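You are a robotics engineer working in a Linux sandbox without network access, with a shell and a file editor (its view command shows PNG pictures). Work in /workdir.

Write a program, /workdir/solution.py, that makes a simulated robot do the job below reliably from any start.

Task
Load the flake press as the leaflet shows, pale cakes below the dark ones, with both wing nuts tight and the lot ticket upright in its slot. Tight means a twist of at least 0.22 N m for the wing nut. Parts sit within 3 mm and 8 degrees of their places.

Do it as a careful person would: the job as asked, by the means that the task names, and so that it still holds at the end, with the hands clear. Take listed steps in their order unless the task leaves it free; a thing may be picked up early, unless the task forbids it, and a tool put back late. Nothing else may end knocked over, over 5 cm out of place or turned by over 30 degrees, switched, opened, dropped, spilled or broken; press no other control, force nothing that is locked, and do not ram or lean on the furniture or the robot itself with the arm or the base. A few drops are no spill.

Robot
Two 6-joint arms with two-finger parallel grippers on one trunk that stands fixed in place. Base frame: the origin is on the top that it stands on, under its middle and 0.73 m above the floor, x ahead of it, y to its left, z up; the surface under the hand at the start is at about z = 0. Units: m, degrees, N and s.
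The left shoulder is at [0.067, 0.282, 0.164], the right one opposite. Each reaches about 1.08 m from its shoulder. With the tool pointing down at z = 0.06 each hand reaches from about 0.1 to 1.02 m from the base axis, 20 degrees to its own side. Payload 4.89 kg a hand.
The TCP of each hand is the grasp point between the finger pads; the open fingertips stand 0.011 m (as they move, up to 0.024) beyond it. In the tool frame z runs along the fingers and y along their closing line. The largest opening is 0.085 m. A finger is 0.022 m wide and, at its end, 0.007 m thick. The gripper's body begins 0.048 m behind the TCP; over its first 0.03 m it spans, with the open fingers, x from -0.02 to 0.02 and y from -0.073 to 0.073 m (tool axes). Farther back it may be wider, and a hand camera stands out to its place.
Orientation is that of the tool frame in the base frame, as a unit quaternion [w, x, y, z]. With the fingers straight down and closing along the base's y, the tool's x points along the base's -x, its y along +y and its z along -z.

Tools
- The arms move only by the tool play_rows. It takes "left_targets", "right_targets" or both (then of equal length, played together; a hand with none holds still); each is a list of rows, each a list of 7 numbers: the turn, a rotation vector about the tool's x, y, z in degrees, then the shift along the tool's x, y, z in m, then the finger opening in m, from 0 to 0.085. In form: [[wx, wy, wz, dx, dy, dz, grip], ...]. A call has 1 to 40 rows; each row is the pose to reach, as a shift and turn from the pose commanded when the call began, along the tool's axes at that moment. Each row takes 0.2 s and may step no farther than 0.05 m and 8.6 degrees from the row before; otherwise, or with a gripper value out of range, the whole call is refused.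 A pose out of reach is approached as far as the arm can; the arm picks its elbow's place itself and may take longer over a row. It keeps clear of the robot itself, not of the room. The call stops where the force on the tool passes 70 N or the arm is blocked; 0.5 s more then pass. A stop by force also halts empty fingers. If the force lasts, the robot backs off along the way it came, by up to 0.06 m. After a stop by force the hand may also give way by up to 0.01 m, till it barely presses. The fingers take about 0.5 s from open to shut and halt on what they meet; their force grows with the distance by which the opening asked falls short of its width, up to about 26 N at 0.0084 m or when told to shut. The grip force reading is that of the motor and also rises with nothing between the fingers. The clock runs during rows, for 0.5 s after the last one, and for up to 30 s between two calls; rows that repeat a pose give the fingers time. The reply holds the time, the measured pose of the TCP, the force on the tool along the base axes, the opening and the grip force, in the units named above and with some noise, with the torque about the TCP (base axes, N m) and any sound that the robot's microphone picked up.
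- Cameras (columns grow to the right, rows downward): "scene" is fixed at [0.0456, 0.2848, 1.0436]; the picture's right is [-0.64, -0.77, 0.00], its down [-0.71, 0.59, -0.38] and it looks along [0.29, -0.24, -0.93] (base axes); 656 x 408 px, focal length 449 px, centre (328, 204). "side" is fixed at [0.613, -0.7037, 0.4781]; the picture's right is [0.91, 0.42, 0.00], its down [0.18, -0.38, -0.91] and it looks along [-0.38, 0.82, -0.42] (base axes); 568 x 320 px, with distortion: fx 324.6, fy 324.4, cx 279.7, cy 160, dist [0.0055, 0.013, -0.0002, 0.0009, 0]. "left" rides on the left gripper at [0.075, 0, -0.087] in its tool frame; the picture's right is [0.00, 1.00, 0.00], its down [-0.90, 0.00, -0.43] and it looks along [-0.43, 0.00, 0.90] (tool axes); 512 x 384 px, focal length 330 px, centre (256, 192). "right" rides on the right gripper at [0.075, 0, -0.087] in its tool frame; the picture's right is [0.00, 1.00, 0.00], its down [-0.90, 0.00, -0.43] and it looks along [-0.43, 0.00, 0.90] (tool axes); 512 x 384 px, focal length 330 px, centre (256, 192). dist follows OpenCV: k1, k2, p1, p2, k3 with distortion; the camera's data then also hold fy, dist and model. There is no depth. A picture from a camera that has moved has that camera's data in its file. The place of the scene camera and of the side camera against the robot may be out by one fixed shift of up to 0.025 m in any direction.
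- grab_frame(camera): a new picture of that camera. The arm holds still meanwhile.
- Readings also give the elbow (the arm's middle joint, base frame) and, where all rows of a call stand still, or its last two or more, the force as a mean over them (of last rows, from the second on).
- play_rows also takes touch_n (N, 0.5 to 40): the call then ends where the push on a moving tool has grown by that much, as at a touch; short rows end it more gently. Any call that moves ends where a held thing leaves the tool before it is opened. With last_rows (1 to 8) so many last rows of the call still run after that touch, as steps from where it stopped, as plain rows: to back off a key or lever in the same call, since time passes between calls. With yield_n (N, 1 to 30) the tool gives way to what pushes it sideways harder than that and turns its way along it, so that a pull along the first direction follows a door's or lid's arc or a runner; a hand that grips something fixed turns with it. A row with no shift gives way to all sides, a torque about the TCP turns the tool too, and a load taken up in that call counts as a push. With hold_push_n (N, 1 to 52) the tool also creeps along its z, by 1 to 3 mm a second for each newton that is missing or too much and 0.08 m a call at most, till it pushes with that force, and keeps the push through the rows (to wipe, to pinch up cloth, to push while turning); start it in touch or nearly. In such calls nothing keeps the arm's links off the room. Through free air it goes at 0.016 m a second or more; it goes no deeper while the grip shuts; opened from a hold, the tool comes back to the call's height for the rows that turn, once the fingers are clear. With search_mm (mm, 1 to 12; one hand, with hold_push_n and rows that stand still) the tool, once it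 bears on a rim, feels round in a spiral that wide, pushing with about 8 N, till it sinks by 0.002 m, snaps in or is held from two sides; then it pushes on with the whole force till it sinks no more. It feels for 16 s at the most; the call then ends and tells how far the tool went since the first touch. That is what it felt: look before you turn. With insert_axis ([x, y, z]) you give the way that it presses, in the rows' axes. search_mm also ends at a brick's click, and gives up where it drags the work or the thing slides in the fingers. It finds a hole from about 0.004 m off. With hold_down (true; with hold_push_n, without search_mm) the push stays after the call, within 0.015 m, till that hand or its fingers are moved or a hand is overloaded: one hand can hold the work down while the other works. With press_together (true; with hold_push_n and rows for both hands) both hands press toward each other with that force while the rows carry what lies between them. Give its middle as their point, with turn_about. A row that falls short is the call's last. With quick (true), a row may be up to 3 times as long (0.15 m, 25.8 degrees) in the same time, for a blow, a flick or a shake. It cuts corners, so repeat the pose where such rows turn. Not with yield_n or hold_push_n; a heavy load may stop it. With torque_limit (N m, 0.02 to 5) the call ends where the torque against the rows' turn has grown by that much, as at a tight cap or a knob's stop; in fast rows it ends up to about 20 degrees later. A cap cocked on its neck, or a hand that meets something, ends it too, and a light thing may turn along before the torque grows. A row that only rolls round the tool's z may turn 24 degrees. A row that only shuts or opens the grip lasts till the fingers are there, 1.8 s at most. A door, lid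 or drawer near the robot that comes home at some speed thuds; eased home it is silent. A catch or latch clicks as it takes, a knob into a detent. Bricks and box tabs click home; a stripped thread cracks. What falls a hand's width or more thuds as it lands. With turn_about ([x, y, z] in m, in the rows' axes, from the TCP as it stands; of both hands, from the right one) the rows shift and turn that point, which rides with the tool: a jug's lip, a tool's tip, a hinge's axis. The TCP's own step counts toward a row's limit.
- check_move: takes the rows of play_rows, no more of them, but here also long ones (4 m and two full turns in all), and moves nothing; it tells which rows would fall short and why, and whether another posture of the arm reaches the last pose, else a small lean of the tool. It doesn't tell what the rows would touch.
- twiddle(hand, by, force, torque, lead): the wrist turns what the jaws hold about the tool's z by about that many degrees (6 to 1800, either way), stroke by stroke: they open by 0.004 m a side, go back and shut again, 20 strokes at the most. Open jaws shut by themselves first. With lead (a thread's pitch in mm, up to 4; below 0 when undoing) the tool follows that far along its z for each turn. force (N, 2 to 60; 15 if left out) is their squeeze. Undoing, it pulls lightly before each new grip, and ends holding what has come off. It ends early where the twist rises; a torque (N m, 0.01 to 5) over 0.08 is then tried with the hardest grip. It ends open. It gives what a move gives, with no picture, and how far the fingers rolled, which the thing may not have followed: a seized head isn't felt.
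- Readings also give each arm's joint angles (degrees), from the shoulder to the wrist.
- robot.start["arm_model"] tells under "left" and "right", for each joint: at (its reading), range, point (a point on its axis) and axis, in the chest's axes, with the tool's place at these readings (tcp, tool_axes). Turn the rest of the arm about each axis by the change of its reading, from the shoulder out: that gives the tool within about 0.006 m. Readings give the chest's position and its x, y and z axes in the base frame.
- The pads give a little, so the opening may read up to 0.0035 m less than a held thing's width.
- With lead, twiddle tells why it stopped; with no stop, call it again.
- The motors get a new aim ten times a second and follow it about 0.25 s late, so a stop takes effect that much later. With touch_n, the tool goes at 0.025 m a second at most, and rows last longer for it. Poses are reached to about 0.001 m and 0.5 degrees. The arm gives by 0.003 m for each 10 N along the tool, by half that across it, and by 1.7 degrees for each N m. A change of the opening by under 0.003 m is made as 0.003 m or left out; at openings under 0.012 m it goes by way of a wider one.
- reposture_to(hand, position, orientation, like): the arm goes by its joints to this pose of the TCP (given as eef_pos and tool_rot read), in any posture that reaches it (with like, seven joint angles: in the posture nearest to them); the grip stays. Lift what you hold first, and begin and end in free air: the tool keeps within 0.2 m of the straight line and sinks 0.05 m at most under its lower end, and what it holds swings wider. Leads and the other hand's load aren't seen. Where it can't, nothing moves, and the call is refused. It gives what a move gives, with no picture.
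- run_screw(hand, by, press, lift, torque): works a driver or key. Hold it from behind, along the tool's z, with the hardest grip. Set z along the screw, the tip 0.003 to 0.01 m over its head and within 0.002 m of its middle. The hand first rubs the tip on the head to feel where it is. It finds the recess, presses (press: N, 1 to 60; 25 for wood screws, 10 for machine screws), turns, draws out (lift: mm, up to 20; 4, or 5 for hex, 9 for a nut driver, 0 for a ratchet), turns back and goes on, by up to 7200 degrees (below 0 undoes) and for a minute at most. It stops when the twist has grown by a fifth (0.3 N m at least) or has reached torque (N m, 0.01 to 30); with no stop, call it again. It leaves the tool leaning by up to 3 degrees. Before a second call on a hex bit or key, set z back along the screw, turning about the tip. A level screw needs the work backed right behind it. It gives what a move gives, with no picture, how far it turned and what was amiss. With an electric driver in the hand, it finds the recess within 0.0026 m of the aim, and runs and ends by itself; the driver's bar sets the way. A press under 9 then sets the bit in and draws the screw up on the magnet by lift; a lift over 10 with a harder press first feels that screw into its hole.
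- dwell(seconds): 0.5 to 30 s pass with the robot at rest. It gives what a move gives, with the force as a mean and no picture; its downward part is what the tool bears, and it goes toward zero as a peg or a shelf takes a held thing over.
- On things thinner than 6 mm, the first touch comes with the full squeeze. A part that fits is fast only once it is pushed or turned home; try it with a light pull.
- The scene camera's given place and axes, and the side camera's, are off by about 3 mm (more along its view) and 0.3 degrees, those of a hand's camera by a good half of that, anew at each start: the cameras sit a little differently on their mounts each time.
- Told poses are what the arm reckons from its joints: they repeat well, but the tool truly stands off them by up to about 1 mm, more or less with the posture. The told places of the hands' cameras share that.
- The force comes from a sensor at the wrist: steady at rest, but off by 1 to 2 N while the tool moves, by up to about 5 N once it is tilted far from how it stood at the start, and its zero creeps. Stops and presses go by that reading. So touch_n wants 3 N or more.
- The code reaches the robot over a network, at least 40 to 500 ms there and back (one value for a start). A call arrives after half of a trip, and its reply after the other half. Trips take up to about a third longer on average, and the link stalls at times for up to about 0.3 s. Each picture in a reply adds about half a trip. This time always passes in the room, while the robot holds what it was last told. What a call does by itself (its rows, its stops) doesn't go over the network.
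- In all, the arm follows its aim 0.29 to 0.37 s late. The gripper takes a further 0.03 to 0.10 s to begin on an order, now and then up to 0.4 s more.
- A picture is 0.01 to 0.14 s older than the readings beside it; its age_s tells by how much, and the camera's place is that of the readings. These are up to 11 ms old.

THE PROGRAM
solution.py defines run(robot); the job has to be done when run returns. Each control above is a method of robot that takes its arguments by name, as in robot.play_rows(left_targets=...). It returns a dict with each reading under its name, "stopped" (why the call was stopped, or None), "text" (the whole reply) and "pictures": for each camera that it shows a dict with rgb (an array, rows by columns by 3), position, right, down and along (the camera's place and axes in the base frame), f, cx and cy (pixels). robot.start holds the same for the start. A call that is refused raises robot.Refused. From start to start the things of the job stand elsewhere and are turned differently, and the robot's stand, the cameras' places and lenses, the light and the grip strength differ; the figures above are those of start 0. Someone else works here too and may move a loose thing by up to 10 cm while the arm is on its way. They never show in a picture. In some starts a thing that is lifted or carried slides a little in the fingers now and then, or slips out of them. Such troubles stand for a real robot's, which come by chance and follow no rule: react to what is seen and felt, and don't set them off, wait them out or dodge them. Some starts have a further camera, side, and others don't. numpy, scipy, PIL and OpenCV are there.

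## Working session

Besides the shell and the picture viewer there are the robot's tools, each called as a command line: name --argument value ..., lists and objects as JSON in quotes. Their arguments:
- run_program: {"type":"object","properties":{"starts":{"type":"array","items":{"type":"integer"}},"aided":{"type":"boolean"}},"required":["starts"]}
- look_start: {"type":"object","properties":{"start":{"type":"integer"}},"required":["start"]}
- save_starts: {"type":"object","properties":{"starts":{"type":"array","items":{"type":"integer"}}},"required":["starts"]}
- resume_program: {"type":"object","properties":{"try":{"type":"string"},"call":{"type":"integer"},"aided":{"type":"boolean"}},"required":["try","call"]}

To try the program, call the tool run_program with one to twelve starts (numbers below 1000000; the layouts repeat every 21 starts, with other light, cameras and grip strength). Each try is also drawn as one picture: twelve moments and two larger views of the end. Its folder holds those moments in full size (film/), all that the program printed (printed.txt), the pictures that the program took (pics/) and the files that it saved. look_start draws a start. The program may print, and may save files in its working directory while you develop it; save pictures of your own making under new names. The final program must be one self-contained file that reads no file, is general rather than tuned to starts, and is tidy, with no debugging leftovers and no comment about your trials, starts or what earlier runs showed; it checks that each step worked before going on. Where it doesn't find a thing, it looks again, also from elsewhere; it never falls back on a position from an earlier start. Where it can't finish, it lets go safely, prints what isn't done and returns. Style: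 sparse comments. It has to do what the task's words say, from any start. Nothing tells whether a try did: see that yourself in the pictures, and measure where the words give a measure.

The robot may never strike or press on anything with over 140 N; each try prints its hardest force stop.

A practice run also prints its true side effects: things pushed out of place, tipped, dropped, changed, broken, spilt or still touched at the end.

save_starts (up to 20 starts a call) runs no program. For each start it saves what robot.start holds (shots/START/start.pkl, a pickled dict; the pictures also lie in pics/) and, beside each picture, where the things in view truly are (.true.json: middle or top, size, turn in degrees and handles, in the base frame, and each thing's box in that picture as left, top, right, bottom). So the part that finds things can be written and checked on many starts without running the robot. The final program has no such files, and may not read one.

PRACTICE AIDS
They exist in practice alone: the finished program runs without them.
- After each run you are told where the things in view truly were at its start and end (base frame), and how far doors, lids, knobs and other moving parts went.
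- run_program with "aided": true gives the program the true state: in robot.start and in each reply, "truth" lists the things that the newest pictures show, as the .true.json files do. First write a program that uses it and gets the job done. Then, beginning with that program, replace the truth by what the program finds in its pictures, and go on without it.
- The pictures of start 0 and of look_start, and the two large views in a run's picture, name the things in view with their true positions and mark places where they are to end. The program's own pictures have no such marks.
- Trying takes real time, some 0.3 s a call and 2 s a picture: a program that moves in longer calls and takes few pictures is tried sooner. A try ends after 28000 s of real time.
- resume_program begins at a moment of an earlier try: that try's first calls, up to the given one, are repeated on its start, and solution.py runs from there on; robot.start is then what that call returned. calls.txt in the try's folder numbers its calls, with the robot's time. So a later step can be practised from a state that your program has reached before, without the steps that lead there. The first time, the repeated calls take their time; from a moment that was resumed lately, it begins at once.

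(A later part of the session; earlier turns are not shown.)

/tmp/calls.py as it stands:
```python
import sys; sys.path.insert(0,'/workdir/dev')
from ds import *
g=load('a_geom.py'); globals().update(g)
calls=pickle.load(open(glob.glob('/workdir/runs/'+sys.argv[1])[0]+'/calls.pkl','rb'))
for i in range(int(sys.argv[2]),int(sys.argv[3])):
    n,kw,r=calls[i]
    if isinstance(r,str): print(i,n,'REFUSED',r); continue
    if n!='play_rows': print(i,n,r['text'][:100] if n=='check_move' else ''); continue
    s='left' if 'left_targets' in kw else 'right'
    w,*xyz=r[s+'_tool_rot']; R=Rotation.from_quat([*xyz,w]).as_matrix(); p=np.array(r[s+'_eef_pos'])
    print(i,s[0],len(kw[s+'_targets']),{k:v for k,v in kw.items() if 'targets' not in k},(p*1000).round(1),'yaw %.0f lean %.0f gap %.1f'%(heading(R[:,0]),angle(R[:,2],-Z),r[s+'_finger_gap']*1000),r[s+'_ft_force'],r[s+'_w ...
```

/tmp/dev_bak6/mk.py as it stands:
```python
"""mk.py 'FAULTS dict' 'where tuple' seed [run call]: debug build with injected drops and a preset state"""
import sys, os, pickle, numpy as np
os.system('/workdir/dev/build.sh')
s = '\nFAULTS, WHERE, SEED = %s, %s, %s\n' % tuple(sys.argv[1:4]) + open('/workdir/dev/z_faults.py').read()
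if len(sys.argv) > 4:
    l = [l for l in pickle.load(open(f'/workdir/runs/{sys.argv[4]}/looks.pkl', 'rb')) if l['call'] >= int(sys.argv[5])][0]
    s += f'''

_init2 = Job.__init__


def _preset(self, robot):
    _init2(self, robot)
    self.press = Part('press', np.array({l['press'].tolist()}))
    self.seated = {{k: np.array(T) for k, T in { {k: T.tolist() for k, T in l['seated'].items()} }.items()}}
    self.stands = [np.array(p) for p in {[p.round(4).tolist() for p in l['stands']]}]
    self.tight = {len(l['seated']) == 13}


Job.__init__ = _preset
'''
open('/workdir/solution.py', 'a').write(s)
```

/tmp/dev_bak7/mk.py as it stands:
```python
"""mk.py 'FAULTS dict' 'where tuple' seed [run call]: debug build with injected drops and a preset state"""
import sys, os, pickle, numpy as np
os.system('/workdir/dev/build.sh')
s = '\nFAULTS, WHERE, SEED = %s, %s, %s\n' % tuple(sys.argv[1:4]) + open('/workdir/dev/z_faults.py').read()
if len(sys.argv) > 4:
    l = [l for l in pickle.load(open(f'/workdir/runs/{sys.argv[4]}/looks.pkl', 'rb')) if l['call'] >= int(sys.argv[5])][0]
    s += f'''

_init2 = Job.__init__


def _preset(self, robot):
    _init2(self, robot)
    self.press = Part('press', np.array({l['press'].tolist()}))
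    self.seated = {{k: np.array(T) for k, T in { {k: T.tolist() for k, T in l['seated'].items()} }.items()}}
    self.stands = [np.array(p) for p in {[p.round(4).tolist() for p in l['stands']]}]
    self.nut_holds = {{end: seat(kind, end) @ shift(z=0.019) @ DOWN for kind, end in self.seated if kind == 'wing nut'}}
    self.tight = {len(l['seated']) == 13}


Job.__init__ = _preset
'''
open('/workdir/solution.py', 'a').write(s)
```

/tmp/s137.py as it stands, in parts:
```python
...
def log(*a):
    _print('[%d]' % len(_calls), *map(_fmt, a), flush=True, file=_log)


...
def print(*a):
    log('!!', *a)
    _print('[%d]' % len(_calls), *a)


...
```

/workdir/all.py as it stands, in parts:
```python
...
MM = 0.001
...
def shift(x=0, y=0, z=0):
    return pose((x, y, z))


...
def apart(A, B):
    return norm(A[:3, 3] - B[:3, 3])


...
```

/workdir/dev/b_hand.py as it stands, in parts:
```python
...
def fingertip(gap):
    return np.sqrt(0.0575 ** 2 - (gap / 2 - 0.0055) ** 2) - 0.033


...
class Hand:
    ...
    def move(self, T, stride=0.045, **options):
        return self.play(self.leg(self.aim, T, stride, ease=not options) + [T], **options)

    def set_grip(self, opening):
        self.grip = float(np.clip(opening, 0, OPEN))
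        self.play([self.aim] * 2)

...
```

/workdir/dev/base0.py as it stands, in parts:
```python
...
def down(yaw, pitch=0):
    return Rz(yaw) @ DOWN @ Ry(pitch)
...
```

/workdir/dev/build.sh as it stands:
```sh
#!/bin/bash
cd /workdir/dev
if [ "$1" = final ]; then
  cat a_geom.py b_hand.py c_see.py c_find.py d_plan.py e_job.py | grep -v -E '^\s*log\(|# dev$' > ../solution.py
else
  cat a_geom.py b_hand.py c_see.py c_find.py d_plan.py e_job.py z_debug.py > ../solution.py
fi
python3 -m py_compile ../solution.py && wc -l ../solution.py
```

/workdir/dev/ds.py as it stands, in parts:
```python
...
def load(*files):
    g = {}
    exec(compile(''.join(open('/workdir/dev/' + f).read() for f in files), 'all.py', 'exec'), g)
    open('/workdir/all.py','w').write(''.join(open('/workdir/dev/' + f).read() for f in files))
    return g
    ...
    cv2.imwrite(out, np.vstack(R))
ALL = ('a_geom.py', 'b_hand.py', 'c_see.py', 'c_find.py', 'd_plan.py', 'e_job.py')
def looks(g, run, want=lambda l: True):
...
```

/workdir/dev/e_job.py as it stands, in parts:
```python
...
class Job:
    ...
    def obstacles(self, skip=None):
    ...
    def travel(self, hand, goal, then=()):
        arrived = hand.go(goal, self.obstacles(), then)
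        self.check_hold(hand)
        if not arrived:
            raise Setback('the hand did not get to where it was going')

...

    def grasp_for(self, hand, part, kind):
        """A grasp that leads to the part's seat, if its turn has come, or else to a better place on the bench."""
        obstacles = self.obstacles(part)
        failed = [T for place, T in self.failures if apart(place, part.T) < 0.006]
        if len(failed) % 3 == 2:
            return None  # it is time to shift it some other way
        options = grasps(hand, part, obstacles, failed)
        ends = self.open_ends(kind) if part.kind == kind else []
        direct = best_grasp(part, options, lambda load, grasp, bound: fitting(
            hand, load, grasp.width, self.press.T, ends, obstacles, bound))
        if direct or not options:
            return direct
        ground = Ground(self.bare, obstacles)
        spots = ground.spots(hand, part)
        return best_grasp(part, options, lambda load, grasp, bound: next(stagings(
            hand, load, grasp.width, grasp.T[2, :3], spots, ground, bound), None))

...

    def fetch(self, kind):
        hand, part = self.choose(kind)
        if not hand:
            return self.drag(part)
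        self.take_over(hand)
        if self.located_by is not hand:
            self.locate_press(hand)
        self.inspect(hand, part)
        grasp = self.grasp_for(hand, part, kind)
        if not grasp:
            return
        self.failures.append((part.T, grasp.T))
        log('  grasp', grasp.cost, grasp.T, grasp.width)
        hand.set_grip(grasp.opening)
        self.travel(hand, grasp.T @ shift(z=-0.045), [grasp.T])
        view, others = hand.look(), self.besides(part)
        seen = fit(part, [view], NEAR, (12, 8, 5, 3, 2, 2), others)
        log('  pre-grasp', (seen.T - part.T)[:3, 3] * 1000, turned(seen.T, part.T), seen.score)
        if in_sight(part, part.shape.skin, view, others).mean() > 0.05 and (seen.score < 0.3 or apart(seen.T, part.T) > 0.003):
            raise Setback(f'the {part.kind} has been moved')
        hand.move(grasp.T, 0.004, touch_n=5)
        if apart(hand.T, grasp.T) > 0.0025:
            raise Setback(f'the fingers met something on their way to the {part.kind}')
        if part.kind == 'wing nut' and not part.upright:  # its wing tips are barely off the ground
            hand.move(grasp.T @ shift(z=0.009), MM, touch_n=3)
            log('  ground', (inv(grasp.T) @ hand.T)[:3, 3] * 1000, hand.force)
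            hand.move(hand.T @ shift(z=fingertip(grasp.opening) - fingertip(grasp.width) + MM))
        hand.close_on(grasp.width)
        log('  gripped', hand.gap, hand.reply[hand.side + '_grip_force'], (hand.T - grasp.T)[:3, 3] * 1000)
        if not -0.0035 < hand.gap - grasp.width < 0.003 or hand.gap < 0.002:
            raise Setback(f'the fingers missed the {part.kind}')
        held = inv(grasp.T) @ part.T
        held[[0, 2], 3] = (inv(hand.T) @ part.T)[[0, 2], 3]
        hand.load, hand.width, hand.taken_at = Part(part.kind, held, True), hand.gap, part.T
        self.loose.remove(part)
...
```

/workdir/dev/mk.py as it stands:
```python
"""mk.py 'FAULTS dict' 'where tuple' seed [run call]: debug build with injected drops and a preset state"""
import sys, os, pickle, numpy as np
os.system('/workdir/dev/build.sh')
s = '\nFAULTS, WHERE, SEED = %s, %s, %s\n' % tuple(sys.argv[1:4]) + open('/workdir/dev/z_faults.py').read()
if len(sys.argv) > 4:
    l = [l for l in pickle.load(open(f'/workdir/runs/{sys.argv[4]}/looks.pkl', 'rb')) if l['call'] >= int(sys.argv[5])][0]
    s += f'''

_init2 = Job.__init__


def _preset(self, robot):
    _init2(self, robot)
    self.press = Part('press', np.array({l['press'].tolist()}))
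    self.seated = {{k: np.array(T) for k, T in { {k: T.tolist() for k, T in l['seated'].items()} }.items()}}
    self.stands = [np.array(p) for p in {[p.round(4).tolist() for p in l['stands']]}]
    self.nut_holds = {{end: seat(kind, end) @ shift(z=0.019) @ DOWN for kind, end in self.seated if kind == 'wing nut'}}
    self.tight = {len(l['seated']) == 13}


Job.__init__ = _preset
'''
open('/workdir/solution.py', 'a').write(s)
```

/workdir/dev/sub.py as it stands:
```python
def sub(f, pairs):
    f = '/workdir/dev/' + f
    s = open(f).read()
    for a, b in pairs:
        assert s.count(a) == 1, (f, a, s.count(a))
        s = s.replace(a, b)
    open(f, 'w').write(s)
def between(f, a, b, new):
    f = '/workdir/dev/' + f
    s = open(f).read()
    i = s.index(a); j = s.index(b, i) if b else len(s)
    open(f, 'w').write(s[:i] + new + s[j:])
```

```bash
cd /workdir/dev; cat a_geom.py b_hand.py
```

```text
"""Load the flake press: cakes, plates, followers, yoke, springs, wing nuts and the lot ticket."""
import contextlib
import itertools
from collections import namedtuple
from functools import lru_cache

import cv2
import numpy as np
from numpy.linalg import inv, norm
from scipy.spatial import ConvexHull
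from scipy.spatial.transform import Rotation

MM = 0.001
X, Y, Z = np.eye(3)


class Setback(Exception):
    """A step didn't work; the job goes on after a fresh look."""


# ---------------------------------------------------------------- poses

def pose(p=(0, 0, 0), R=np.eye(3)):
    T = np.eye(4)
    T[:3, :3], T[:3, 3] = R, p
    return T


def shift(x=0, y=0, z=0):
    return pose((x, y, z))


def turn(axis, degrees):
    return pose(R=Rotation.from_rotvec(np.radians(degrees) * axis).as_matrix())


def twist(v):
    return pose(v[:3], Rotation.from_rotvec(v[3:]).as_matrix())


def untwist(T):
    return np.concatenate([T[:3, 3], Rotation.from_matrix(T[:3, :3]).as_rotvec()])


def carry(T, points):
    return np.asarray(points) @ T[:3, :3].T + T[:3, 3]


def unit(v):
    return v / max(norm(v), 1e-12)


def angle(a, b):
    return np.degrees(np.arccos(np.clip(unit(a) @ unit(b), -1, 1)))


def heading(v):
    return np.degrees(np.arctan2(v[1], v[0]))


def wrap(degrees):
    return (degrees + 180) % 360 - 180


def swing(a, b):
    return unit(np.cross(a, b)) * angle(a, b)


def apart(A, B):
    return norm(A[:3, 3] - B[:3, 3])


def turned(A, B):
    return np.degrees(np.arccos(np.clip((np.trace(A[:3, :3].T @ B[:3, :3]) - 1) / 2, -1, 1)))


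DOWN = turn(Y, 180)


def pointing(p, yaw, pitch=0):
    return pose(p) @ turn(Z, yaw) @ DOWN @ turn(Y, pitch)


def segment_distance(points, a, b):
    t = np.clip((points - a) @ (b - a) / ((b - a) @ (b - a)), 0, 1)
    return norm(points - a - t[:, None] * (b - a), axis=1).min()


# ---------------------------------------------------------------- shapes, drawn in mm

def box(xs, ys, zs):
    return np.array(list(itertools.product(xs, ys, zs)), float)


def brick(x, y, z):
    return box((-x / 2, x / 2), (-y / 2, y / 2), (-z / 2, z / 2))


def circle(radius, z, x=0):
    a = np.linspace(0, 2 * np.pi, 24, endpoint=False)
    return np.column_stack([x + radius * np.cos(a), radius * np.sin(a), np.full(24, z)])


def cylinder(radius, z0, z1, x=0):
    return np.vstack([circle(radius, z0, x), circle(radius, z1, x)])


class Shape:
    """A union of convex solids, with the outlines of its holes as (polygon, face normal)."""

    def __init__(self, solids, holes=(), step=2.0):
        self.solids = [s * MM for s in solids]
        self.corners = np.vstack(self.solids)
        self.size = np.ptp(self.corners, axis=0)
        self.faces, edges, skin = [], [], []
        for solid in self.solids:
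            hull = ConvexHull(solid)
            self.faces.append(np.unique(hull.equations.round(6), axis=0))
            for i, corners in enumerate(hull.simplices):
                a, b, c = solid[corners]
                count = int(max(norm(b - a), norm(c - a)) / (3 * MM)) + 2
                u, v = np.mgrid[0:1:count * 1j, 0:1:count * 1j].reshape(2, -1, 1)
                skin.append((a + u * (b - a) + v * (c - a))[(u + v <= 1.001)[:, 0]])
                for k, j in enumerate(hull.neighbors[i]):
                    n, m = hull.equations[i, :3], hull.equations[j, :3]
                    if i < j and n @ m < 0.9999:
                        edges.append((*solid[np.delete(corners, k)], n, m))
        for outline, normal in holes:
            edges += [(a * MM, b * MM, normal, normal) for a, b in zip(outline, np.roll(outline, 1, axis=0))]
        skin = np.vstack(skin)
        self.skin = skin[np.unique((skin / (3 * MM)).round(), axis=0, return_index=True)[1]]
        samples = []
        for a, b, n, m in edges:
            count = max(1, round(norm(b - a) / (step * MM)))
            samples += [(a + (b - a) * (k + 0.5) / count, unit(b - a), n, m) for k in range(count)]
        self.points, self.tangents, self.left, self.right = np.array(samples).transpose(1, 0, 2)
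        fold = (self.left * self.right).sum(1)
        self.crisp = (fold < 0.8) | (fold > 0.99999)

    def hides(self, points, eye):
        hidden = np.zeros(len(points), bool)
        for faces in self.faces:
            depth = points @ faces[:, :3].T + faces[:, 3] + 0.15 * MM
            rate = (eye - points) @ faces[:, :3].T
            with np.errstate(divide='ignore', invalid='ignore'):
                t = -depth / rate
            hidden |= np.where(rate < 0, t, 0).max(1).clip(0) < np.where(rate >= 0, t, 1).min(1).clip(None, 1)
        return hidden


BED_TOP, GUIDE_TOP, STUD_TOP, SLOT_TOP, TICKET_TOP, BOARD_TOP = 18, 63, 131, 30, 68, 11
POCKET_X, STUD_X, SLOT_Y = 36.2, 89.2, -37.6


def press_solids():
    solids = [box((-104.2, 104.2), (-44.6, 44.6), (0, BED_TOP)),
              box((-18.7, 18.7), (SLOT_Y - 5.3, SLOT_Y + 5.3), (BED_TOP, SLOT_TOP))]
    section = ((27.3, BED_TOP), (29.8, BED_TOP), (29.8, GUIDE_TOP), (29.4, GUIDE_TOP), (27.3, GUIDE_TOP - 6))
    wall = np.array([(across, along, z) for across, z in section for along in (15, 29.8)])
    for end in (-1, 1):
        solids.append(np.vstack([cylinder(4, BED_TOP, STUD_TOP - 2, end * STUD_X), circle(3, STUD_TOP, end * STUD_X)]))
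        for sx, sy, order in itertools.product((-1, 1), (-1, 1), ([0, 1, 2], [1, 0, 2])):
            solids.append(wall[:, order] * (sx, sy, 1) + (end * POCKET_X, 0, 0))
    return solids


def nut_solids():
    outline = ((8, 2.7), (17.2, 7.7), (20, 16.3), (17.1, 21), (11.1, 20.2), (7.6, 10))
    wing = np.array([(x, y, z - 10.5) for x, z in outline for y in (-1.9, 1.9)])
    return [cylinder(9, -10.5, -0.5), wing, wing * (-1, 1, 1)]


CAKE = Shape([brick(50, 50, 16)])
SHAPES = {
    'pale cake': CAKE,
    'dark cake': CAKE,
    'parting plate': Shape([np.vstack([box((-25, 25), (-25, 25), [2.5]), brick(34, 34, 5)])]),  # only its top shows
    'follower block': Shape([brick(50, 50, 28)]),
    'yoke bar': Shape([brick(208, 28, 12)],
                      [(circle(4.9, 6 * s, STUD_X * end), Z * s) for s in (-1, 1) for end in (-1, 1)], step=3),
    'die spring': Shape([cylinder(9, -13, 13)], [(circle(5.4, 13 * s), Z * s) for s in (-1, 1)]),
    'wing nut': Shape(nut_solids(), [(circle(4, -0.5), Z), (circle(4, -10.5), -Z)], step=1.5),
    'lot ticket': Shape([brick(30, 4, 50)]),
}
PRESS = Shape(press_solids(), [(box((-16.5, 16.5), (SLOT_Y - 3.2, SLOT_Y + 3.2), [SLOT_TOP])[[0, 1, 3, 2]], Z)], step=4)


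# ---------------------------------------------------------------- the arms

OPEN = 0.085
CAMERA = shift(0.075, 0, -0.087) @ turn(Y, -25.5) @ turn(Z, 90)


def fingertip(gap):
    return np.sqrt(0.0575 ** 2 - (gap / 2 - 0.0055) ** 2) - 0.033


@lru_cache(None)
def hand_boxes(gap_mm):
    """The gripper in its tool frame as boxes (low corner, high corner); the pads come first."""
    h, tip = gap_mm / 2, fingertip(gap_mm * MM) / MM
    wide = 63 + 0.26 * h
    finger = [(11, h, h + 7.5, tip - 38, tip), (8, h + 7, h + 13.5, tip - 40, tip - 6),
              (14.5, h - 1, h + 33, tip - 60, tip - 39), (19, h / 2, (h + 33 + wide) / 2 + 4, tip - 78, tip - 60)]
    boxes = [((-w, min(s * a, s * b), z0), (w, max(s * a, s * b), z1)) for w, a, b, z0, z1 in finger for s in (-1, 1)]
    boxes += [((-20, -wide, -100), (20, wide, tip - 78)), ((-38, -38, -200), (38, 38, -100)),
              ((-56, -18, -122), (-35, 18, -84)), ((37, -8, -128), (70, 8, -103)),
              ((62, -16, -119), (70, 16, -90)), ((70, -16, -119), (101, 16, -81))]
    return np.array(boxes) * MM


def hand_corners(gap):
    boxes = hand_boxes(round(gap / MM))
    picks = np.array(list(itertools.product((0, 1), repeat=3)))
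    return boxes[:, picks, np.arange(3)]


def box_distance(points, boxes):
    beyond = np.abs(points[:, None] - boxes.mean(1)) - np.ptp(boxes, axis=1) / 2
    return (norm(beyond.clip(0), axis=2) + beyond.max(2).clip(None, 0)).min(1)


class Hand:
    def __init__(self, robot, side):
        self.robot, self.side = robot, side
        self.sign = 1 if side == 'left' else -1
        self.shoulder = np.add(robot.start['arm_model'][side]['point'][0], robot.start['chest position'])
        self.home = pointing((0.45, 0.45 * self.sign, 0.36), 0)
        self.mount, self.calibrated, self.cast = np.eye(4), False, None
        self.load = self.width = self.taken_at = None
        self.read(robot.start)
        self.aim = self.T
        self.grip = min(self.gap, OPEN)

    def read(self, reply):
        w, *xyz = reply[self.side + '_tool_rot']
        self.T = pose(reply[self.side + '_eef_pos'], Rotation.from_quat([*xyz, w]).as_matrix())
        self.gap = reply[self.side + '_finger_gap']
        self.force = np.array(reply[self.side + '_ft_force'])  # dev
        self.torque = np.array(reply[self.side + '_wrist_torque'])
        self.reply = reply

    def posture(self, T):
        """For a tool pose: the room left to the robot's own body, the wrist's roll, and the wrist's links."""
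        wrist = carry(T, -0.242 * Z)
        away = wrist - self.shoulder
        if norm(away[:2]) < 0.15:
            return -1, 0, None
        bearing = np.arctan2(away[1], away[0]) + self.sign * np.arcsin(0.1337 / norm(away[:2]))
        out = np.array([np.cos(bearing), np.sin(bearing), 0])
        across = np.cross(Z, out)
        link = unit(np.cross(T[:3, 2], across))
        knuckle = wrist - 0.0997 * link
        u, h = (knuckle - self.shoulder) @ out, knuckle[2] - self.shoulder[2]
        cosine = (u * u + h * h - 0.4265 ** 2 - 0.392 ** 2) / (2 * 0.4265 * 0.392)
        if not -0.928 < cosine < 0.97 or abs(T[:3, 2] @ across) > 0.94:
            return -1, 0, None
        bend = np.arccos(cosine)
        lift = np.arctan2(u, h) - np.arctan2(0.392 * np.sin(bend), 0.4265 + 0.392 * cosine)
        roll = np.degrees(np.arctan2(-T[:3, 1] @ link, -T[:3, 0] @ link))
        if abs(roll) > 173 or np.degrees(lift + bend + np.arctan2(link[2], link @ out)) > 265:
            return -1, roll, None
        joint = self.shoulder - self.sign * 0.138 * across
        elbow = joint + 0.4265 * (np.sin(lift) * out + np.cos(lift) * Z)
        rim = carry(T, [(0, s * y, z) for s in (-1, 1) for y, z in ((0.045, 0.01), (0.065, -0.04), (0.065, -0.09))]
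                    + [(0.085, 0, -0.095), (-0.05, 0, -0.1)])
        axis = carry(T, np.linspace(-0.06, -0.242, 5)[:, None] * Z)
        reach = np.vstack([np.linspace(joint, elbow, 6), np.linspace(elbow + self.sign * 0.13 * across, knuckle, 6)])
        room = min(segment_distance(rim, self.shoulder * (1, 1, 0), self.shoulder) - 0.11,
                   segment_distance(rim, self.shoulder, joint) - 0.1,
                   segment_distance(rim, joint, elbow) - 0.1,
                   segment_distance(axis, self.shoulder, joint) - 0.135,
                   segment_distance(axis, joint, elbow) - 0.135,
                   segment_distance(reach[:7], 0 * Z, Z) - 0.155,
                   segment_distance(np.vstack([reach, axis]), 0 * Z, Z) - 0.12,
                   segment_distance(rim, 0 * Z, 0.08 * Z) - 0.1,
                   segment_distance(rim, 0 * Z, Z) - 0.07)
        return room, roll, ((carry(T, -0.19 * Z), wrist), (wrist, knuckle), (knuckle, reach[-3]))

    def room(self, T, obstacles, gap=None, load=None):
        """How far the arm, the hand and what it holds stay from all else, less the margins."""
        room, _, links = self.posture(T)
        if room < 0:
            return room
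        gap = self.gap if gap is None else gap
        points, margins = obstacles.points, obstacles.margins
        corners = carry(T, hand_corners(gap)).reshape(-1, 3)
        room = min(0.02, (corners[:, 2] - obstacles.floor(corners)).min() - 0.8 * MM)
        for a, b in links:
            room = min(room, min(a[2], b[2]) - 0.075)
            tall = points[points[:, 2] > min(a[2], b[2]) - 0.095][::3]
            if len(tall):
                room = min(room, segment_distance(tall, a, b) - 0.075)
        local = carry(inv(T), points)
        near = (np.abs(local - (0.022, 0, -0.088)) < (0.1, 0.095, 0.133)).all(1)
        if room > 0 and near.any():
            room = min(room, (box_distance(local[near], hand_boxes(round(gap / MM))) - margins[near]).min())
        if room > 0 and load is not None:
            half = load.shape.size / 2
            local = carry(inv(load.T), local)
            near = (np.abs(local) < half + 0.03).all(1)
            if near.any():
                room = min(room, (box_distance(local[near], np.array([[-half, half]])) - margins[near]).min())
        return room

    def line(self, A, B, fractions):
        """Poses from A to B, rolling the way that the wrist allows."""
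        leans = [swing(-Z, T[:3, 2]) for T in (A, B)]
        yaws = [heading((turn(-lean, 1) @ T)[:3, 1]) - 90 for lean, T in zip(leans, (A, B))]
        change = wrap(yaws[1] - yaws[0])
        if abs(self.posture(B)[1] - self.posture(A)[1] - change) > 180:
            change -= np.copysign(360, change)
        return [pose(A[:3, 3] + t * (B - A)[:3, 3]) @ turn(leans[0] + t * (leans[1] - leans[0]), 1)
                @ pointing((0, 0, 0), yaws[0] + t * change) for t in fractions]

    def leg(self, A, B, stride=0.045, degrees=8.0, ease=False):
        probes = self.line(A, B, np.linspace(0, 1, 5))
        count = max(apart(A, B) / stride, 4 * max(map(turned, probes, probes[1:])) / degrees, 1)
        t = np.linspace(0, 1, int(np.ceil(count * (1.5 if ease else 1))) + 1)[1:]
        return self.line(A, B, t * t * (3 - 2 * t) if ease else t)

    def rows(self, poses):
        rows, last = [], np.zeros(3)
        for T in poses:
            step = untwist(inv(self.aim) @ T)
            spin = np.degrees(step[3:])
            last = min(spin, spin - 360 * unit(spin), key=lambda v: norm(v - last))
            rows.append([*last.tolist(), *step[:3].tolist(), float(self.grip)])
        return {self.side + '_targets': rows}

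    def play(self, poses, **options):
        """Run through these poses; False if a touch or a limit ended the move."""
        while poses:
            count = next((i for i, T in enumerate(poses[:40]) if i and turned(self.aim, T) > 165), 40)
            batch, poses = poses[:count], poses[count:]
            self.read(self.robot.play_rows(**self.rows(batch), **options))
            ended = self.reply['stopped'] or 'out of reach' in self.reply['text']
            trust = 1 if ended or 'hold_push_n' in options or 'yield_n' in options else 0 if poses else 0.25
            self.aim = batch[-1] @ twist(trust * untwist(inv(batch[-1]) @ self.T))
            if ended:
                return False
            if poses and trust:
                poses = self.leg(self.aim, poses[0]) + poses[1:]
        return True

    def move(self, T, stride=0.045, **options):
        return self.play(self.leg(self.aim, T, stride, ease=not options) + [T], **options)

    def set_grip(self, opening):
        self.grip = float(np.clip(opening, 0, OPEN))
        self.play([self.aim] * 2)

    def close_on(self, width):
        """Meet a thing of this width in small steps, lest it be flipped, and shut hard only if it is there."""
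        for opening in width + np.array([0.004, 0, -0.004, -0.008]):
            if opening > 0.012:
                self.set_grip(opening)
        if self.gap > width - 0.0035:
            self.set_grip(0)

    @property
    def lost_load(self):
        return self.load is not None and abs(self.gap - self.width) > min(0.004, self.width / 2)

    def release(self, spare):
        self.load = None
        self.set_grip(max(self.grip, self.gap + spare))

    def roll(self, degrees, depth=0, pace=20, **options):
        count = int(np.ceil(abs(degrees) / pace))
        poses = [self.aim @ turn(Z, degrees * t) @ shift(z=depth * t) for t in np.linspace(0, 1, count + 1)[1:]]
        self.read(self.robot.play_rows(**self.rows(poses + poses[-1:] * 2), **options))
        self.aim = self.T if self.reply['stopped'] else poses[-1]
        return not self.reply['stopped']

    @property
    def roll_left(self):
        return self.posture(self.aim)[1] + 168

    def take_new_hold(self, back):
        """Open wider than a nut's wings, roll back if the wrist has room for it, and shut again."""
        self.set_grip(0.05)
        if self.roll_left + back < 336:
            self.roll(-back)
        self.set_grip(0)

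    def route(self, goal, obstacles, then=()):
        """Waypoints to the goal that keep clear of the bench and that the robot can follow."""
        def raised(T, outward):
            p = T[:3, 3] + outward * unit((T[:3, 3] - self.shoulder) * (1, 1, 0))
            return pose((p[0], p[1], max(p[2], 0.19)), T[:3, :3])

        if min(self.posture(T)[0] for T in (goal, *then)) < 0:
            return None
        hub = pointing((0.38, 0.12 * self.sign, 0.27), 0)
        ways = [[]] + [[raised(self.aim, a), raised(goal, b)] for a, b in itertools.product((0, 0.06), repeat=2)]
        ways += [[raised(self.aim, a), hub, raised(goal, a)] for a in (0, 0.06, 0.12)]
        first = self.room(self.T, obstacles, load=self.load)
        refusals = 0
        for way in ways:
            stops = [self.aim] + [T for T in way if min(apart(T, self.aim), apart(T, goal)) > MM] + [goal]
            path = [T for A, B in zip(stops, stops[1:]) for T in self.leg(A, B, 0.02, 10)]
            rolls = [self.posture(T)[1] for T in path]
            if np.abs(np.diff(rolls)).max(initial=0) > 90:
                continue
            wanted = [min(0.015, 0.3 * apart(T, goal), min(first, 0) + 0.3 * apart(T, self.T)) for T in path]
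            if any(self.room(T, obstacles, load=self.load) < least for T, least in zip(path, wanted)):
                continue
            checks = [T for A, B in zip(stops, stops[1:]) for T in self.leg(A, B, 0.12, 40)] + list(then)
            if 'every row is in reach' in self.robot.check_move(**self.rows(checks[:40]))['text']:
                return stops
            refusals += 1
            if refusals == 3:
                break
        return None

    def follow(self, stops):
        path = [T for A, B in zip(stops, stops[1:]) for T in self.leg(A, B, ease=self.load is not None)]
        return self.play(path + [stops[-1]] * 2)

    def go(self, goal, obstacles, then=()):
        stops = self.route(goal, obstacles, then)
        return stops is not None and self.follow(stops)

    def look(self):
        return View(self.robot.grab_frame(camera=self.side)['pictures'][self.side], self)
```

View /tmp/m.png

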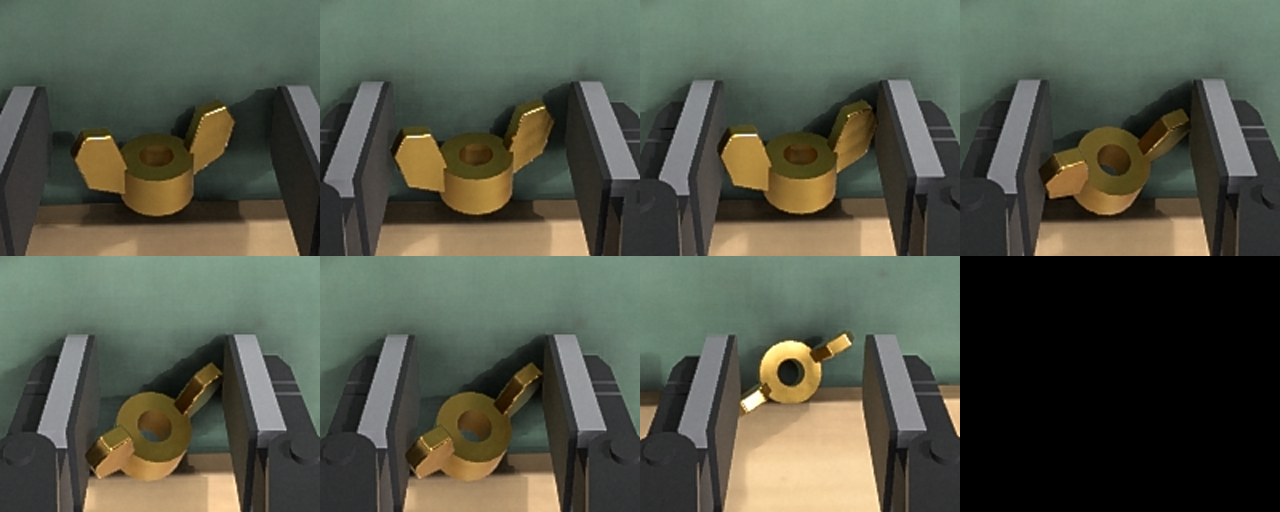

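```bash
cd /workdir/dev; /tmp/lg 047_start2109 520 720 220 | head -80; cat /tmp/hook3.py
```

```text
[537]   run down 1980 <[221.0, 27.9, 150.0] yaw -158.9 tilt 179.9> [-0.0, -0.0, 0.0]
[540] == wing nut None
[549]   inspect 3 <[180.0, -170.8, 8.9] yaw -91.7 tilt 90.8> 0.8559
[549]   grasp 37.1 <[174.2, -170.7, 23.7] yaw 178.6 tilt 180.0> 0.03876
[553]   pre-grasp [0.3, 0.0, -0.0] 0.3721 0.8391
[555]   ground [-0.1, -0.0, 3.1] [0.0, -0.3, 0.3]
[559]   STOP stopped in row 1 (right hand): the held thing left the tool; the commanded pose is now the measured one
[560]   gripped 0.0314 1.1 [-0.0, -0.2, 0.2]
[560] !! Setback: the fingers missed the wing nut.
[586] press left 3 <[302.3, 59.0, 0.0] yaw -159.2 tilt 0.0> 0.7804 [-1.2, -0.0, 1.9, -0.1, -0.1, -0.0]
[586] survey ((wing nut <[174.3, -172.6, 9.0] yaw -107.6 tilt 89.9> 0.8239) (lot ticket <[315.2, -233.7, 36.0] yaw 179.8 tilt 0.0> 0.9442))
[586] == wing nut None
[597] press right 3 <[302.7, 60.1, 0.0] yaw -159.0 tilt 0.0> 0.7967 [-0.0, 1.3, -1.6, -0.1, 0.1, 0.0]
[606]   inspect 3 <[174.3, -172.2, 9.0] yaw -107.9 tilt 90.3> 0.8423
[606]   grasp 40.49 <[167.4, -170.0, 25.5] yaw 162.2 tilt 168.0> 0.03876
[610]   pre-grasp [0.2, 0.2, -0.0] 0.266 0.8012
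[612]   ground [0.2, -0.4, 3.3] [-0.4, 0.1, -0.1]
[616]   STOP stopped in row 2 (right hand): the held thing left the tool; the commanded pose is now the measured one
[617]   gripped 0.0314 0.1 [0.1, 0.3, 0.3]
[617] !! Setback: the fingers missed the wing nut.
[655] press left 3 <[302.2, 59.1, 0.0] yaw -159.2 tilt 0.0> 0.7732 [-1.2, -0.0, 1.9, -0.1, -0.1, -0.0]
[655] survey ((wing nut <[190.9, -180.6, 10.5] yaw 102.4 tilt 0.0> 0.7336) (lot ticket <[315.3, -233.8, 36.0] yaw -179.7 tilt 0.0> 0.9553))
[655] == wing nut None
[666] press right 3 <[302.8, 60.1, 0.0] yaw -159.1 tilt 0.0> 0.7894 [-0.0, 1.3, -1.6, -0.1, 0.1, 0.0]
[675]   inspect 3 <[190.8, -179.9, 10.5] yaw 102.6 tilt 0.0> 0.8469
[675] == wing nut None
[675]   drag right <[190.8, -179.9, 44.4] yaw 90.0 tilt 180.0> <[250.8, -179.9, 44.4] yaw 90.0 tilt 180.0>
[681]   dragged <[250.1, -179.8, 35.2] yaw 90.0 tilt 180.0> [-2.8, -0.6, 4.4]
[682] == wing nut None
[691]   inspect 3 <[250.8, -179.9, 10.5] yaw 102.6 tilt 0.0> 0
[691] !! Setback: the wing nut is not where it was seen.


def _work(self):
    hand = min(self.hands, key=lambda h: h.T[2, 3])
    self.active = hand
    hand.move(hand.T @ shift(z=fingertip(0.05476) - fingertip(0.03876) + MM))
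    hand.look()
    for opening in (0.0428, 0.0388, 0.0348, 0.0308, 0):
        if opening or hand.gap > 0.035:
            hand.set_grip(opening)
        log(opening, hand.gap, hand.reply[hand.side + '_grip_force'], hand.force, hand.T)
        hand.look()
    hand.move(shift(z=0.03) @ hand.aim)
    log(hand.gap)
    hand.look()


Job.work = _work
Job.withdraw = lambda self: None
Job.undone = lambda self: ['(test)']
```

```bash
cd /workdir/dev; python3 /tmp/calls.py 047_start2109 615 626 | cut -c1-200; python3 mk.py "{'x':0}" "(0.3,1.0)" 0 047_start2109 618; tail -15 /workdir/solution.py | cut -c1-200
```

```text
615 r 2 {} [ 167.6 -169.8   25.4] yaw 162 lean 12 gap 34.9 [-0.4, -0.9, 1.7] [0.07, -0.12, 0.03] stopped in row 2 (right hand): the held thing left the tool; the commanded pose is now the
616 r 2 {} [ 167.5 -169.7   25.8] yaw 162 lean 12 gap 31.4 [-0.1, -0.1, 0.2] [0.0, -0.05, 0.02] 
617 r 2 {} [ 167.5 -169.7   25.8] yaw 162 lean 12 gap 40.0 [-0.3, 0.1, -1.0] [-0.03, -0.11, 0.01] 
618 r 3 {} [ 159.5 -167.4   64.5] yaw 162 lean 12 gap 40.0 [-0.8, 0.1, -0.9] [-0.02, -0.17, 0.01] 
619 r 11 {} [ 159.6 -167.4  189.8] yaw 162 lean 12 gap 40.0 [-0.5, 0.2, -1.2] [-0.05, -0.15, 0.0] 
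620 check_move every row is in reach
621 r 11 {} [ 430.4 -340.1  369.1] yaw -180 lean 26 gap 40.0 [-0.2, -0.6, -0.4] [0.08, 0.03, -0.05] 
622 grab_frame 
623 check_move every row is in reach
624 r 8 {} [ 430.4 -100.1  368.8] yaw -180 lean 26 gap 40.0 [-0.6, -0.6, -0.3] [0.09, -0.04, -0.05] 
625 grab_frame 
1745 ../solution.py


_init2 = Job.__init__


def _preset(self, robot):
    _init2(self, robot)
    self.press = Part('press', np.array([[-0.9338776251978917, 0.3575927574101249, -3.166339568694975e-05, 0.3026546676373211], [-0.35759273166515526, -0.9338775851435583, -0.00030696365920732804, 0.0
    self.seated = {k: np.array(T) for k, T in {('pale cake', 1): [[-1.0, -1.3863973424567382e-16, -1.6615522534910599e-21, 0.0362], [1.481731549558315e-16, -1.0, -9.028923134963867e-22, 0.0], [-4.2512
    self.stands = [np.array(p) for p in [[[0.3258, -0.0972, 0.02], [0.3229, -0.0972, 0.02], [0.32, -0.0972, 0.02], [0.3171, -0.0972, 0.02], [0.3142, -0.0972, 0.02], [0.3113, -0.0972, 0.02], [0.3084, -
    self.nut_holds = {end: seat(kind, end) @ shift(z=0.019) @ DOWN for kind, end in self.seated if kind == 'wing nut'}
    self.tight = False


Job.__init__ = _preset
```

resume_program --try "047_start2109" --call 620

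```text
start 2109: the program ran to its end; ended at 1779 s after 301 calls; force stops 0; side effects: none; picture: runs/049_start2109/film.png
truly, at the start (base frame, m): press bed middle [0.303, 0.059, 0.065], turned -159.0 degrees; pale leaf cake middle [0.216, 0.39, 0.019], turned -27.0 degrees; dark leaf cake middle [0.208, 0.228, 0.019], turned 46.0 degrees; parting plate middle [0.312, -0.085, 0.023], turned -90.0 degrees; follower block middle [0.305, 0.34, 0.025], turned -170.0 degrees; die spring middle [0.401, 0.269, 0.024], turned 57.0 degrees; pale leaf cake middle [0.233, 0.315, 0.019], turned -85.0 degrees; dark leaf cake middle [0.331, 0.246, 0.019], turned -125.0 degrees; parting plate middle [0.312, -0.17, 0.023], turned -90.0 degrees; follower block middle [0.412, 0.213, 0.025], turned 8.0 degrees; die spring middle [0.29, 0.411, 0.024], turned -145.0 degrees; yoke bar middle [0.4, -0.15, 0.017], turned -90.0 degrees; lot ticket middle [0.315, -0.235, 0.036], turned 180.0 degrees; wing nut middle [0.18, -0.172, 0.009], turned -91.0 degrees; wing nut middle [0.258, -0.205, 0.022], turned -79.0 degrees; flake press leaflet middle [0.586, 0.041, 0.133], turned -90.0 degrees
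truly, at the end (base frame, m): press bed middle [0.303, 0.06, 0.065], turned -159.0 degrees; pale leaf cake middle [0.336, 0.073, 0.026], turned -159.0 degrees; dark leaf cake middle [0.27, 0.047, 0.047], turned 111.0 degrees; parting plate middle [0.269, 0.048, 0.036], turned -69.0 degrees; follower block middle [0.27, 0.047, 0.069], turned -159.0 degrees; die spring middle [0.386, 0.091, 0.108], turned 39.0 degrees; pale leaf cake middle [0.27, 0.047, 0.026], turned -69.0 degrees; dark leaf cake middle [0.337, 0.073, 0.047], turned -69.0 degrees; parting plate middle [0.337, 0.073, 0.036], turned -159.0 degrees; follower block middle [0.336, 0.073, 0.069], turned 111.0 degrees; die spring middle [0.219, 0.029, 0.108], turned 119.0 degrees; yoke bar middle [0.304, 0.06, 0.089], turned -160.0 degrees; lot ticket middle [0.289, 0.095, 0.043], turned -159.0 degrees; wing nut middle [0.386, 0.091, 0.131], turned -64.0 degrees; wing nut middle [0.22, 0.028, 0.131], turned 14.0 degrees; filter flannel middle [0.425, -0.403, 0.02], its own corners [[0.413, -0.408, 0.001], [0.348, -0.49, 0.01], [0.378, -0.491, 0.041], [0.548, -0.341, 0.001]], 26% lying open
[301] The press is loaded.
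```

```bash
cd /workdir/dev; /tmp/lg 049_start2109 0 400 220 | head -60
```

```text
[25] press right 3 <[302.7, 60.1, 0.0] yaw -159.1 tilt 0.0> 0.7995 [-0.7, 1.2, -1.0, -0.1, 0.2, 0.1]
[25] survey ((wing nut <[190.9, -179.8, 10.5] yaw 102.6 tilt 0.0> 0.5925) (lot ticket <[314.2, -233.4, 36.0] yaw 179.7 tilt 0.0> 0.9216))
[25] == wing nut None
[34]   inspect 3 <[190.6, -180.2, 10.5] yaw 102.7 tilt 0.0> 0.8399
[34]   grasp 20.19 <[190.6, -180.2, 34.9] yaw -167.3 tilt 180.0> 0.04
[38]   pre-grasp [0.1, -0.0, -0.0] 0.2715 0.7606
[44]   gripped 0.04 26.1 [0.2, -0.2, -0.0]
[45] == wing nut wing nut
[45]   staging 0 <[254.0, -129.0, 21.5] yaw 90.0 tilt 0.0> <[254.2, -129.0, 45.9] yaw -180.0 tilt 180.0>
[48]   hold [0.0, -0.8, 0.0] [-0.1, 0.0, 0.5] (1.551 1.561) 0.8463
[50]   down [0.4, 0.1, 0.2]
[52] == wing nut None
[61]   inspect 3 <[253.9, -128.1, 21.5] yaw 89.7 tilt 0.0> 0.8233
[61]   grasp 1.864 <[253.9, -128.1, 36.9] yaw -90.3 tilt 180.0> 0.018
[65]   pre-grasp [0.2, 0.0, -0.0] 0.03287 0.7853
[70]   gripped 0.0179 27.1 [0.3, 0.5, 0.1]
[71] == wing nut wing nut
[74]   press check 0.5085
[74]   hold [-0.0, -1.2, -0.0] [0.1, 0.0, 1.1] (1.431 1.477) 2.47
[77]   lowered 0.7041 3.109 [-0.8, 0.0, -0.7] [-0.3, -0.9]
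[80]   thread 303.5 0.1532 0.1532
[123]   run down 1980 <[388.1, 92.3, 150.0] yaw -159.4 tilt 179.8> [0.1, -0.1, 0.0]
[126] == tightening None
[130]   press check 0.5951
[161]   tighten -1 202 (0.01 0.02 0.02 0 0.02 0.03 0.03 0.03 0.02 0 -0.02 0.04 0.03 -0.01 0.02 0.03 0.02 0.02 0.02 0 0 0.03 0.01 0 0.02) 0.0179
[168]   press check 0.6137
[201]   tighten 1 234 (0.02 0.03 0.02 0.02 0.03 0.03 0.02 0.01 0.02 0.03 0.02 0.02 0.04 0.02 0.02 0.02 0.03 0.02 0.03 0.04 0.06 0.05 0.05 0.09 0.12 0.14 0.28 0.3 0.29 0.4) 0.0179
[207]   press check 0.4859
[236]   tighten -1 134 (0.13 0.08 0.1 0.11 0.11 0.08 0.13 0.11 0.12 0.1 0.1 0.14 0.16 0.15 0.17 0.2 0.18 0.22 0.22 0.25 0.24 0.26 0.33 0.31 0.32 0.36) 0.0179
[243]   press check 0.5367
[250]   tighten 1 16 (0.08 0.11 0.12 0.55) 0.0179
[252] == lot ticket None
[262] press right 3 <[303.0, 61.0, 0.0] yaw -159.2 tilt 0.0> 0.8113 [-0.7, 1.2, -1.0, -0.1, 0.2, 0.1]
[271]   inspect 3 <[315.4, -234.1, 36.0] yaw 180.0 tilt 0.0> 0.6798
[271]   top [-0.0, -0.0, 1.0]
[271]   grasp 8.011 <[315.4, -234.1, 75.4] yaw 180.0 tilt 180.0> 0.004
[275]   pre-grasp [-0.2, 0.1, 0.0] 0.06789 0.5166
[277]   gripped 0.0038 23 [0.0, -0.2, -0.1]
[278] == lot ticket lot ticket
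[281]   press check 0.5524
[284]   lowered 0.4013 5.404 [-0.6, -0.6, 0.0] [0.4, -0.2]
[289]   tapped 0 [-0.2, -0.3, 0.5] [-0.4, -0.4, 0.3]
[299] press right 3 <[303.0, 61.0, 0.0] yaw -159.2 tilt 0.0> 0.7508 [-0.7, 1.2, -1.0, -0.1, 0.2, 0.1]
[299]   seated? lot ticket 0 [-0.0, -0.0, -0.4] 0.8195 0.4969
[301] !! The press is loaded.
```

```bash
cd /workdir/runs; python3 - <<'E'
import glob,pickle,numpy as np,re
for d in sorted(glob.glob('0[3-4]*_start*')):
    s=int(d.split('start')[1])
    try: L=pickle.load(open(d+'/looks.pkl','rb'))
    except Exception as e: continue
    out=[]
    for l in L:
        if l['tag']=='fetch' and l['part'] and l['part'][0]=='wing nut':
            T=l['part'][1]
            if T[2,2]<0.9: out.append((l['call'],(T[:3,3]*1000).round().tolist(),round(np.degrees(np.arcsin(T[2,0]))),round(np.degrees(np.arccos(T[2,2])))))
    if out: print(d,s%21,out)
E
```

```text
030_start216 6 [(37, [172.0, -312.0, 7.0], 0, 123), (94, [163.0, -308.0, 9.0], -7, 90), (119, [194.0, -119.0, 9.0], -7, 90), (211, [200.0, -89.0, 7.0], 0, 123)]
032_start216 6 [(37, [172.0, -312.0, 7.0], 0, 123), (61, [191.0, -120.0, 7.0], 0, 122)]
033_start129 3 [(775, [383.0, -444.0, 7.0], 0, 123), (836, [383.0, -444.0, 8.0], -1, 123), (897, [383.0, -444.0, 7.0], 0, 123), (958, [383.0, -444.0, 7.0], 0, 123), (1019, [383.0, -444.0, 8.0], -1, 123), (1080, [383.0, -444.0, 7.0], 0, 123)]
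035_start129 3 [(37, [383.0, -444.0, 7.0], 0, 122), (86, [383.0, -444.0, 7.0], 0, 123)]
036_start231 0 [(487, [177.0, -185.0, 8.0], 1, 122), (512, [309.0, -326.0, 7.0], 0, 123)]
036_start237 6 [(536, [171.0, -313.0, 7.0], 0, 123), (563, [190.0, -120.0, 8.0], 1, 124)]
036_start239 8 [(536, [178.0, -173.0, 7.0], 1, 122), (561, [299.0, -308.0, 8.0], -1, 123)]
036_start240 9 [(552, [180.0, -173.0, 9.0], 21, 91), (606, [191.0, -174.0, 14.0], -36, 36)]
043_start250 19 [(648, [303.0, -163.0, 19.0], -7, 112)]
045_start1016 8 [(556, [177.0, -174.0, 7.0], 1, 122), (584, [297.0, -318.0, 7.0], 0, 123)]
045_start1017 9 [(496, [180.0, -172.0, 9.0], 21, 91), (550, [191.0, -173.0, 15.0], -50, 50)]
047_start2100 0 [(477, [177.0, -185.0, 7.0], 1, 123), (506, [308.0, -327.0, 7.0], -1, 123)]
047_start2106 6 [(526, [172.0, -312.0, 7.0], 0, 123), (555, [190.0, -120.0, 7.0], 0, 123)]
047_start2108 8 [(765, [178.0, -175.0, 7.0], 0, 122), (794, [299.0, -318.0, 8.0], -1, 122)]
047_start2109 9 [(553, [180.0, -171.0, 9.0], 21, 91), (610, [174.0, -172.0, 9.0], 21, 90)]
047_start2130 9 [(549, [179.0, -172.0, 9.0], 21, 91)]
```

```bash
cd /workdir/dev; cp -r /workdir/dev /tmp/dev_bak8; grep -n "def upright" -A4 c_see.py c_find.py; grep -n "def slotted" -A4 c_see.py c_find.py; python3 - <<'E'
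from sub import *
sub('e_job.py', [
("""    def grasp_for(self, hand, part, kind):
""", """    def failures_at(self, part):
        return [T for place, T in self.failures if apart(place, part.T) < 0.006]

    def grasp_for(self, hand, part, kind):
"""),
("""        obstacles = self.obstacles(part)
        failed = [T for place, T in self.failures if apart(place, part.T) < 0.006]
""", """        obstacles, failed = self.obstacles(part), self.failures_at(part)
"""),
("""    def fetch(self, kind):
""", """    def level(self, hand, part, grasp):
        \"\"\"A nut that lies on one wing twists out of the fingers, so the fingertips first press its other wing down.\"\"\"
        self.failures.append((part.T, np.eye(4)))
        hand.set_grip(0.029)
        self.travel(hand, grasp.T @ shift(z=-0.03), [grasp.T])
        hand.move(grasp.T @ shift(z=-0.006), 0.002, touch_n=3)
        log('  levelled', hand.T, hand.force)
        hand.move(grasp.T @ shift(z=-0.045))

    def fetch(self, kind):
"""),
("""        self.failures.append((part.T, grasp.T))
        log('  grasp'""", """        if part.kind == 'wing nut' and abs(part.T[2, 2]) < 0.2 < abs(part.T[2, 0]) and not self.failures_at(part):
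            return self.level(hand, part, grasp)
        self.failures.append((part.T, grasp.T))
        log('  grasp'"""),
("fingertip(grasp.width) + MM))", "fingertip(grasp.width)))"),
])
E
python3 /tmp/calls.py 047_start2109 536 542 | cut -c1-200; python3 mk.py "{'x':0}" "(0.3,1.0)" 0 047_start2109 541
```

```text
c_see.py:22:    def upright(self):
c_see.py-23-        return self.T[2, 2] > 0.85
c_see.py-24-
c_see.py-25-    @property
c_see.py-26-    def slotted(self):
c_see.py:26:    def slotted(self):
c_see.py-27-        return self.kind == 'lot ticket' and self.upright
c_see.py-28-
c_see.py-29-    @property
c_see.py-30-    def solids(self):
536 r 5 {'torque_limit': 0.2} [221.   27.9 150. ] yaw -159 lean 0 gap 17.6 [0.3, -2.5, 2.9] [-0.02, -0.02, 0.05] 
537 r 2 {} [220.9  28.1 149.8] yaw -159 lean 0 gap 49.9 [-0.2, 0.0, -0.3] [0.0, -0.04, 0.01] 
538 r 2 {} [220.9  28.1 149.8] yaw -159 lean 0 gap 57.9 [-0.2, -0.1, -0.3] [0.01, -0.05, 0.0] 
539 r 4 {} [220.9  28.1 184.4] yaw -159 lean 0 gap 57.9 [-0.1, 0.0, -0.4] [0.01, -0.02, -0.03] 
540 check_move every row is in reach
541 r 11 {} [ 220.8 -170.7   98.7] yaw 180 lean 25 gap 57.9 [-0.5, -0.2, -0.1] [0.04, -0.02, -0.01] 
1758 ../solution.py
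```

resume_program --try "047_start2109" --call 540

```text
start 2109: the program ran to its end; ended at 1670 s after 316 calls; force stops 0; side effects: none; picture: runs/050_start2109/film.png
truly, at the start (base frame, m): press bed middle [0.303, 0.059, 0.065], turned -159.0 degrees; pale leaf cake middle [0.216, 0.39, 0.019], turned -27.0 degrees; dark leaf cake middle [0.208, 0.228, 0.019], turned 46.0 degrees; parting plate middle [0.312, -0.085, 0.023], turned -90.0 degrees; follower block middle [0.305, 0.34, 0.025], turned -170.0 degrees; die spring middle [0.401, 0.269, 0.024], turned 57.0 degrees; pale leaf cake middle [0.233, 0.315, 0.019], turned -85.0 degrees; dark leaf cake middle [0.331, 0.246, 0.019], turned -125.0 degrees; parting plate middle [0.312, -0.17, 0.023], turned -90.0 degrees; follower block middle [0.412, 0.213, 0.025], turned 8.0 degrees; die spring middle [0.29, 0.411, 0.024], turned -145.0 degrees; yoke bar middle [0.4, -0.15, 0.017], turned -90.0 degrees; lot ticket middle [0.315, -0.235, 0.036], turned 180.0 degrees; wing nut middle [0.18, -0.172, 0.009], turned -91.0 degrees; wing nut middle [0.258, -0.205, 0.022], turned -79.0 degrees; flake press leaflet middle [0.586, 0.041, 0.133], turned -90.0 degrees
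truly, at the end (base frame, m): press bed middle [0.303, 0.059, 0.065], turned -159.0 degrees; pale leaf cake middle [0.335, 0.073, 0.026], turned -159.0 degrees; dark leaf cake middle [0.269, 0.047, 0.047], turned 111.0 degrees; parting plate middle [0.269, 0.047, 0.036], turned -69.0 degrees; follower block middle [0.27, 0.047, 0.069], turned -159.0 degrees; die spring middle [0.385, 0.092, 0.108], turned 40.0 degrees; pale leaf cake middle [0.269, 0.047, 0.026], turned -69.0 degrees; dark leaf cake middle [0.337, 0.073, 0.047], turned -69.0 degrees; parting plate middle [0.336, 0.073, 0.036], turned -159.0 degrees; follower block middle [0.336, 0.073, 0.069], turned 111.0 degrees; die spring middle [0.22, 0.027, 0.108], turned 119.0 degrees; yoke bar middle [0.303, 0.059, 0.089], turned -159.0 degrees; lot ticket middle [0.29, 0.094, 0.043], turned -159.0 degrees; wing nut middle [0.386, 0.091, 0.131], turned -83.0 degrees; wing nut middle [0.22, 0.027, 0.131], turned 19.0 degrees; filter flannel middle [0.425, -0.403, 0.02], its own corners [[0.413, -0.408, 0.001], [0.348, -0.49, 0.01], [0.378, -0.491, 0.041], [0.548, -0.341, 0.001]], 26% lying open
[316] The press is loaded.
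```

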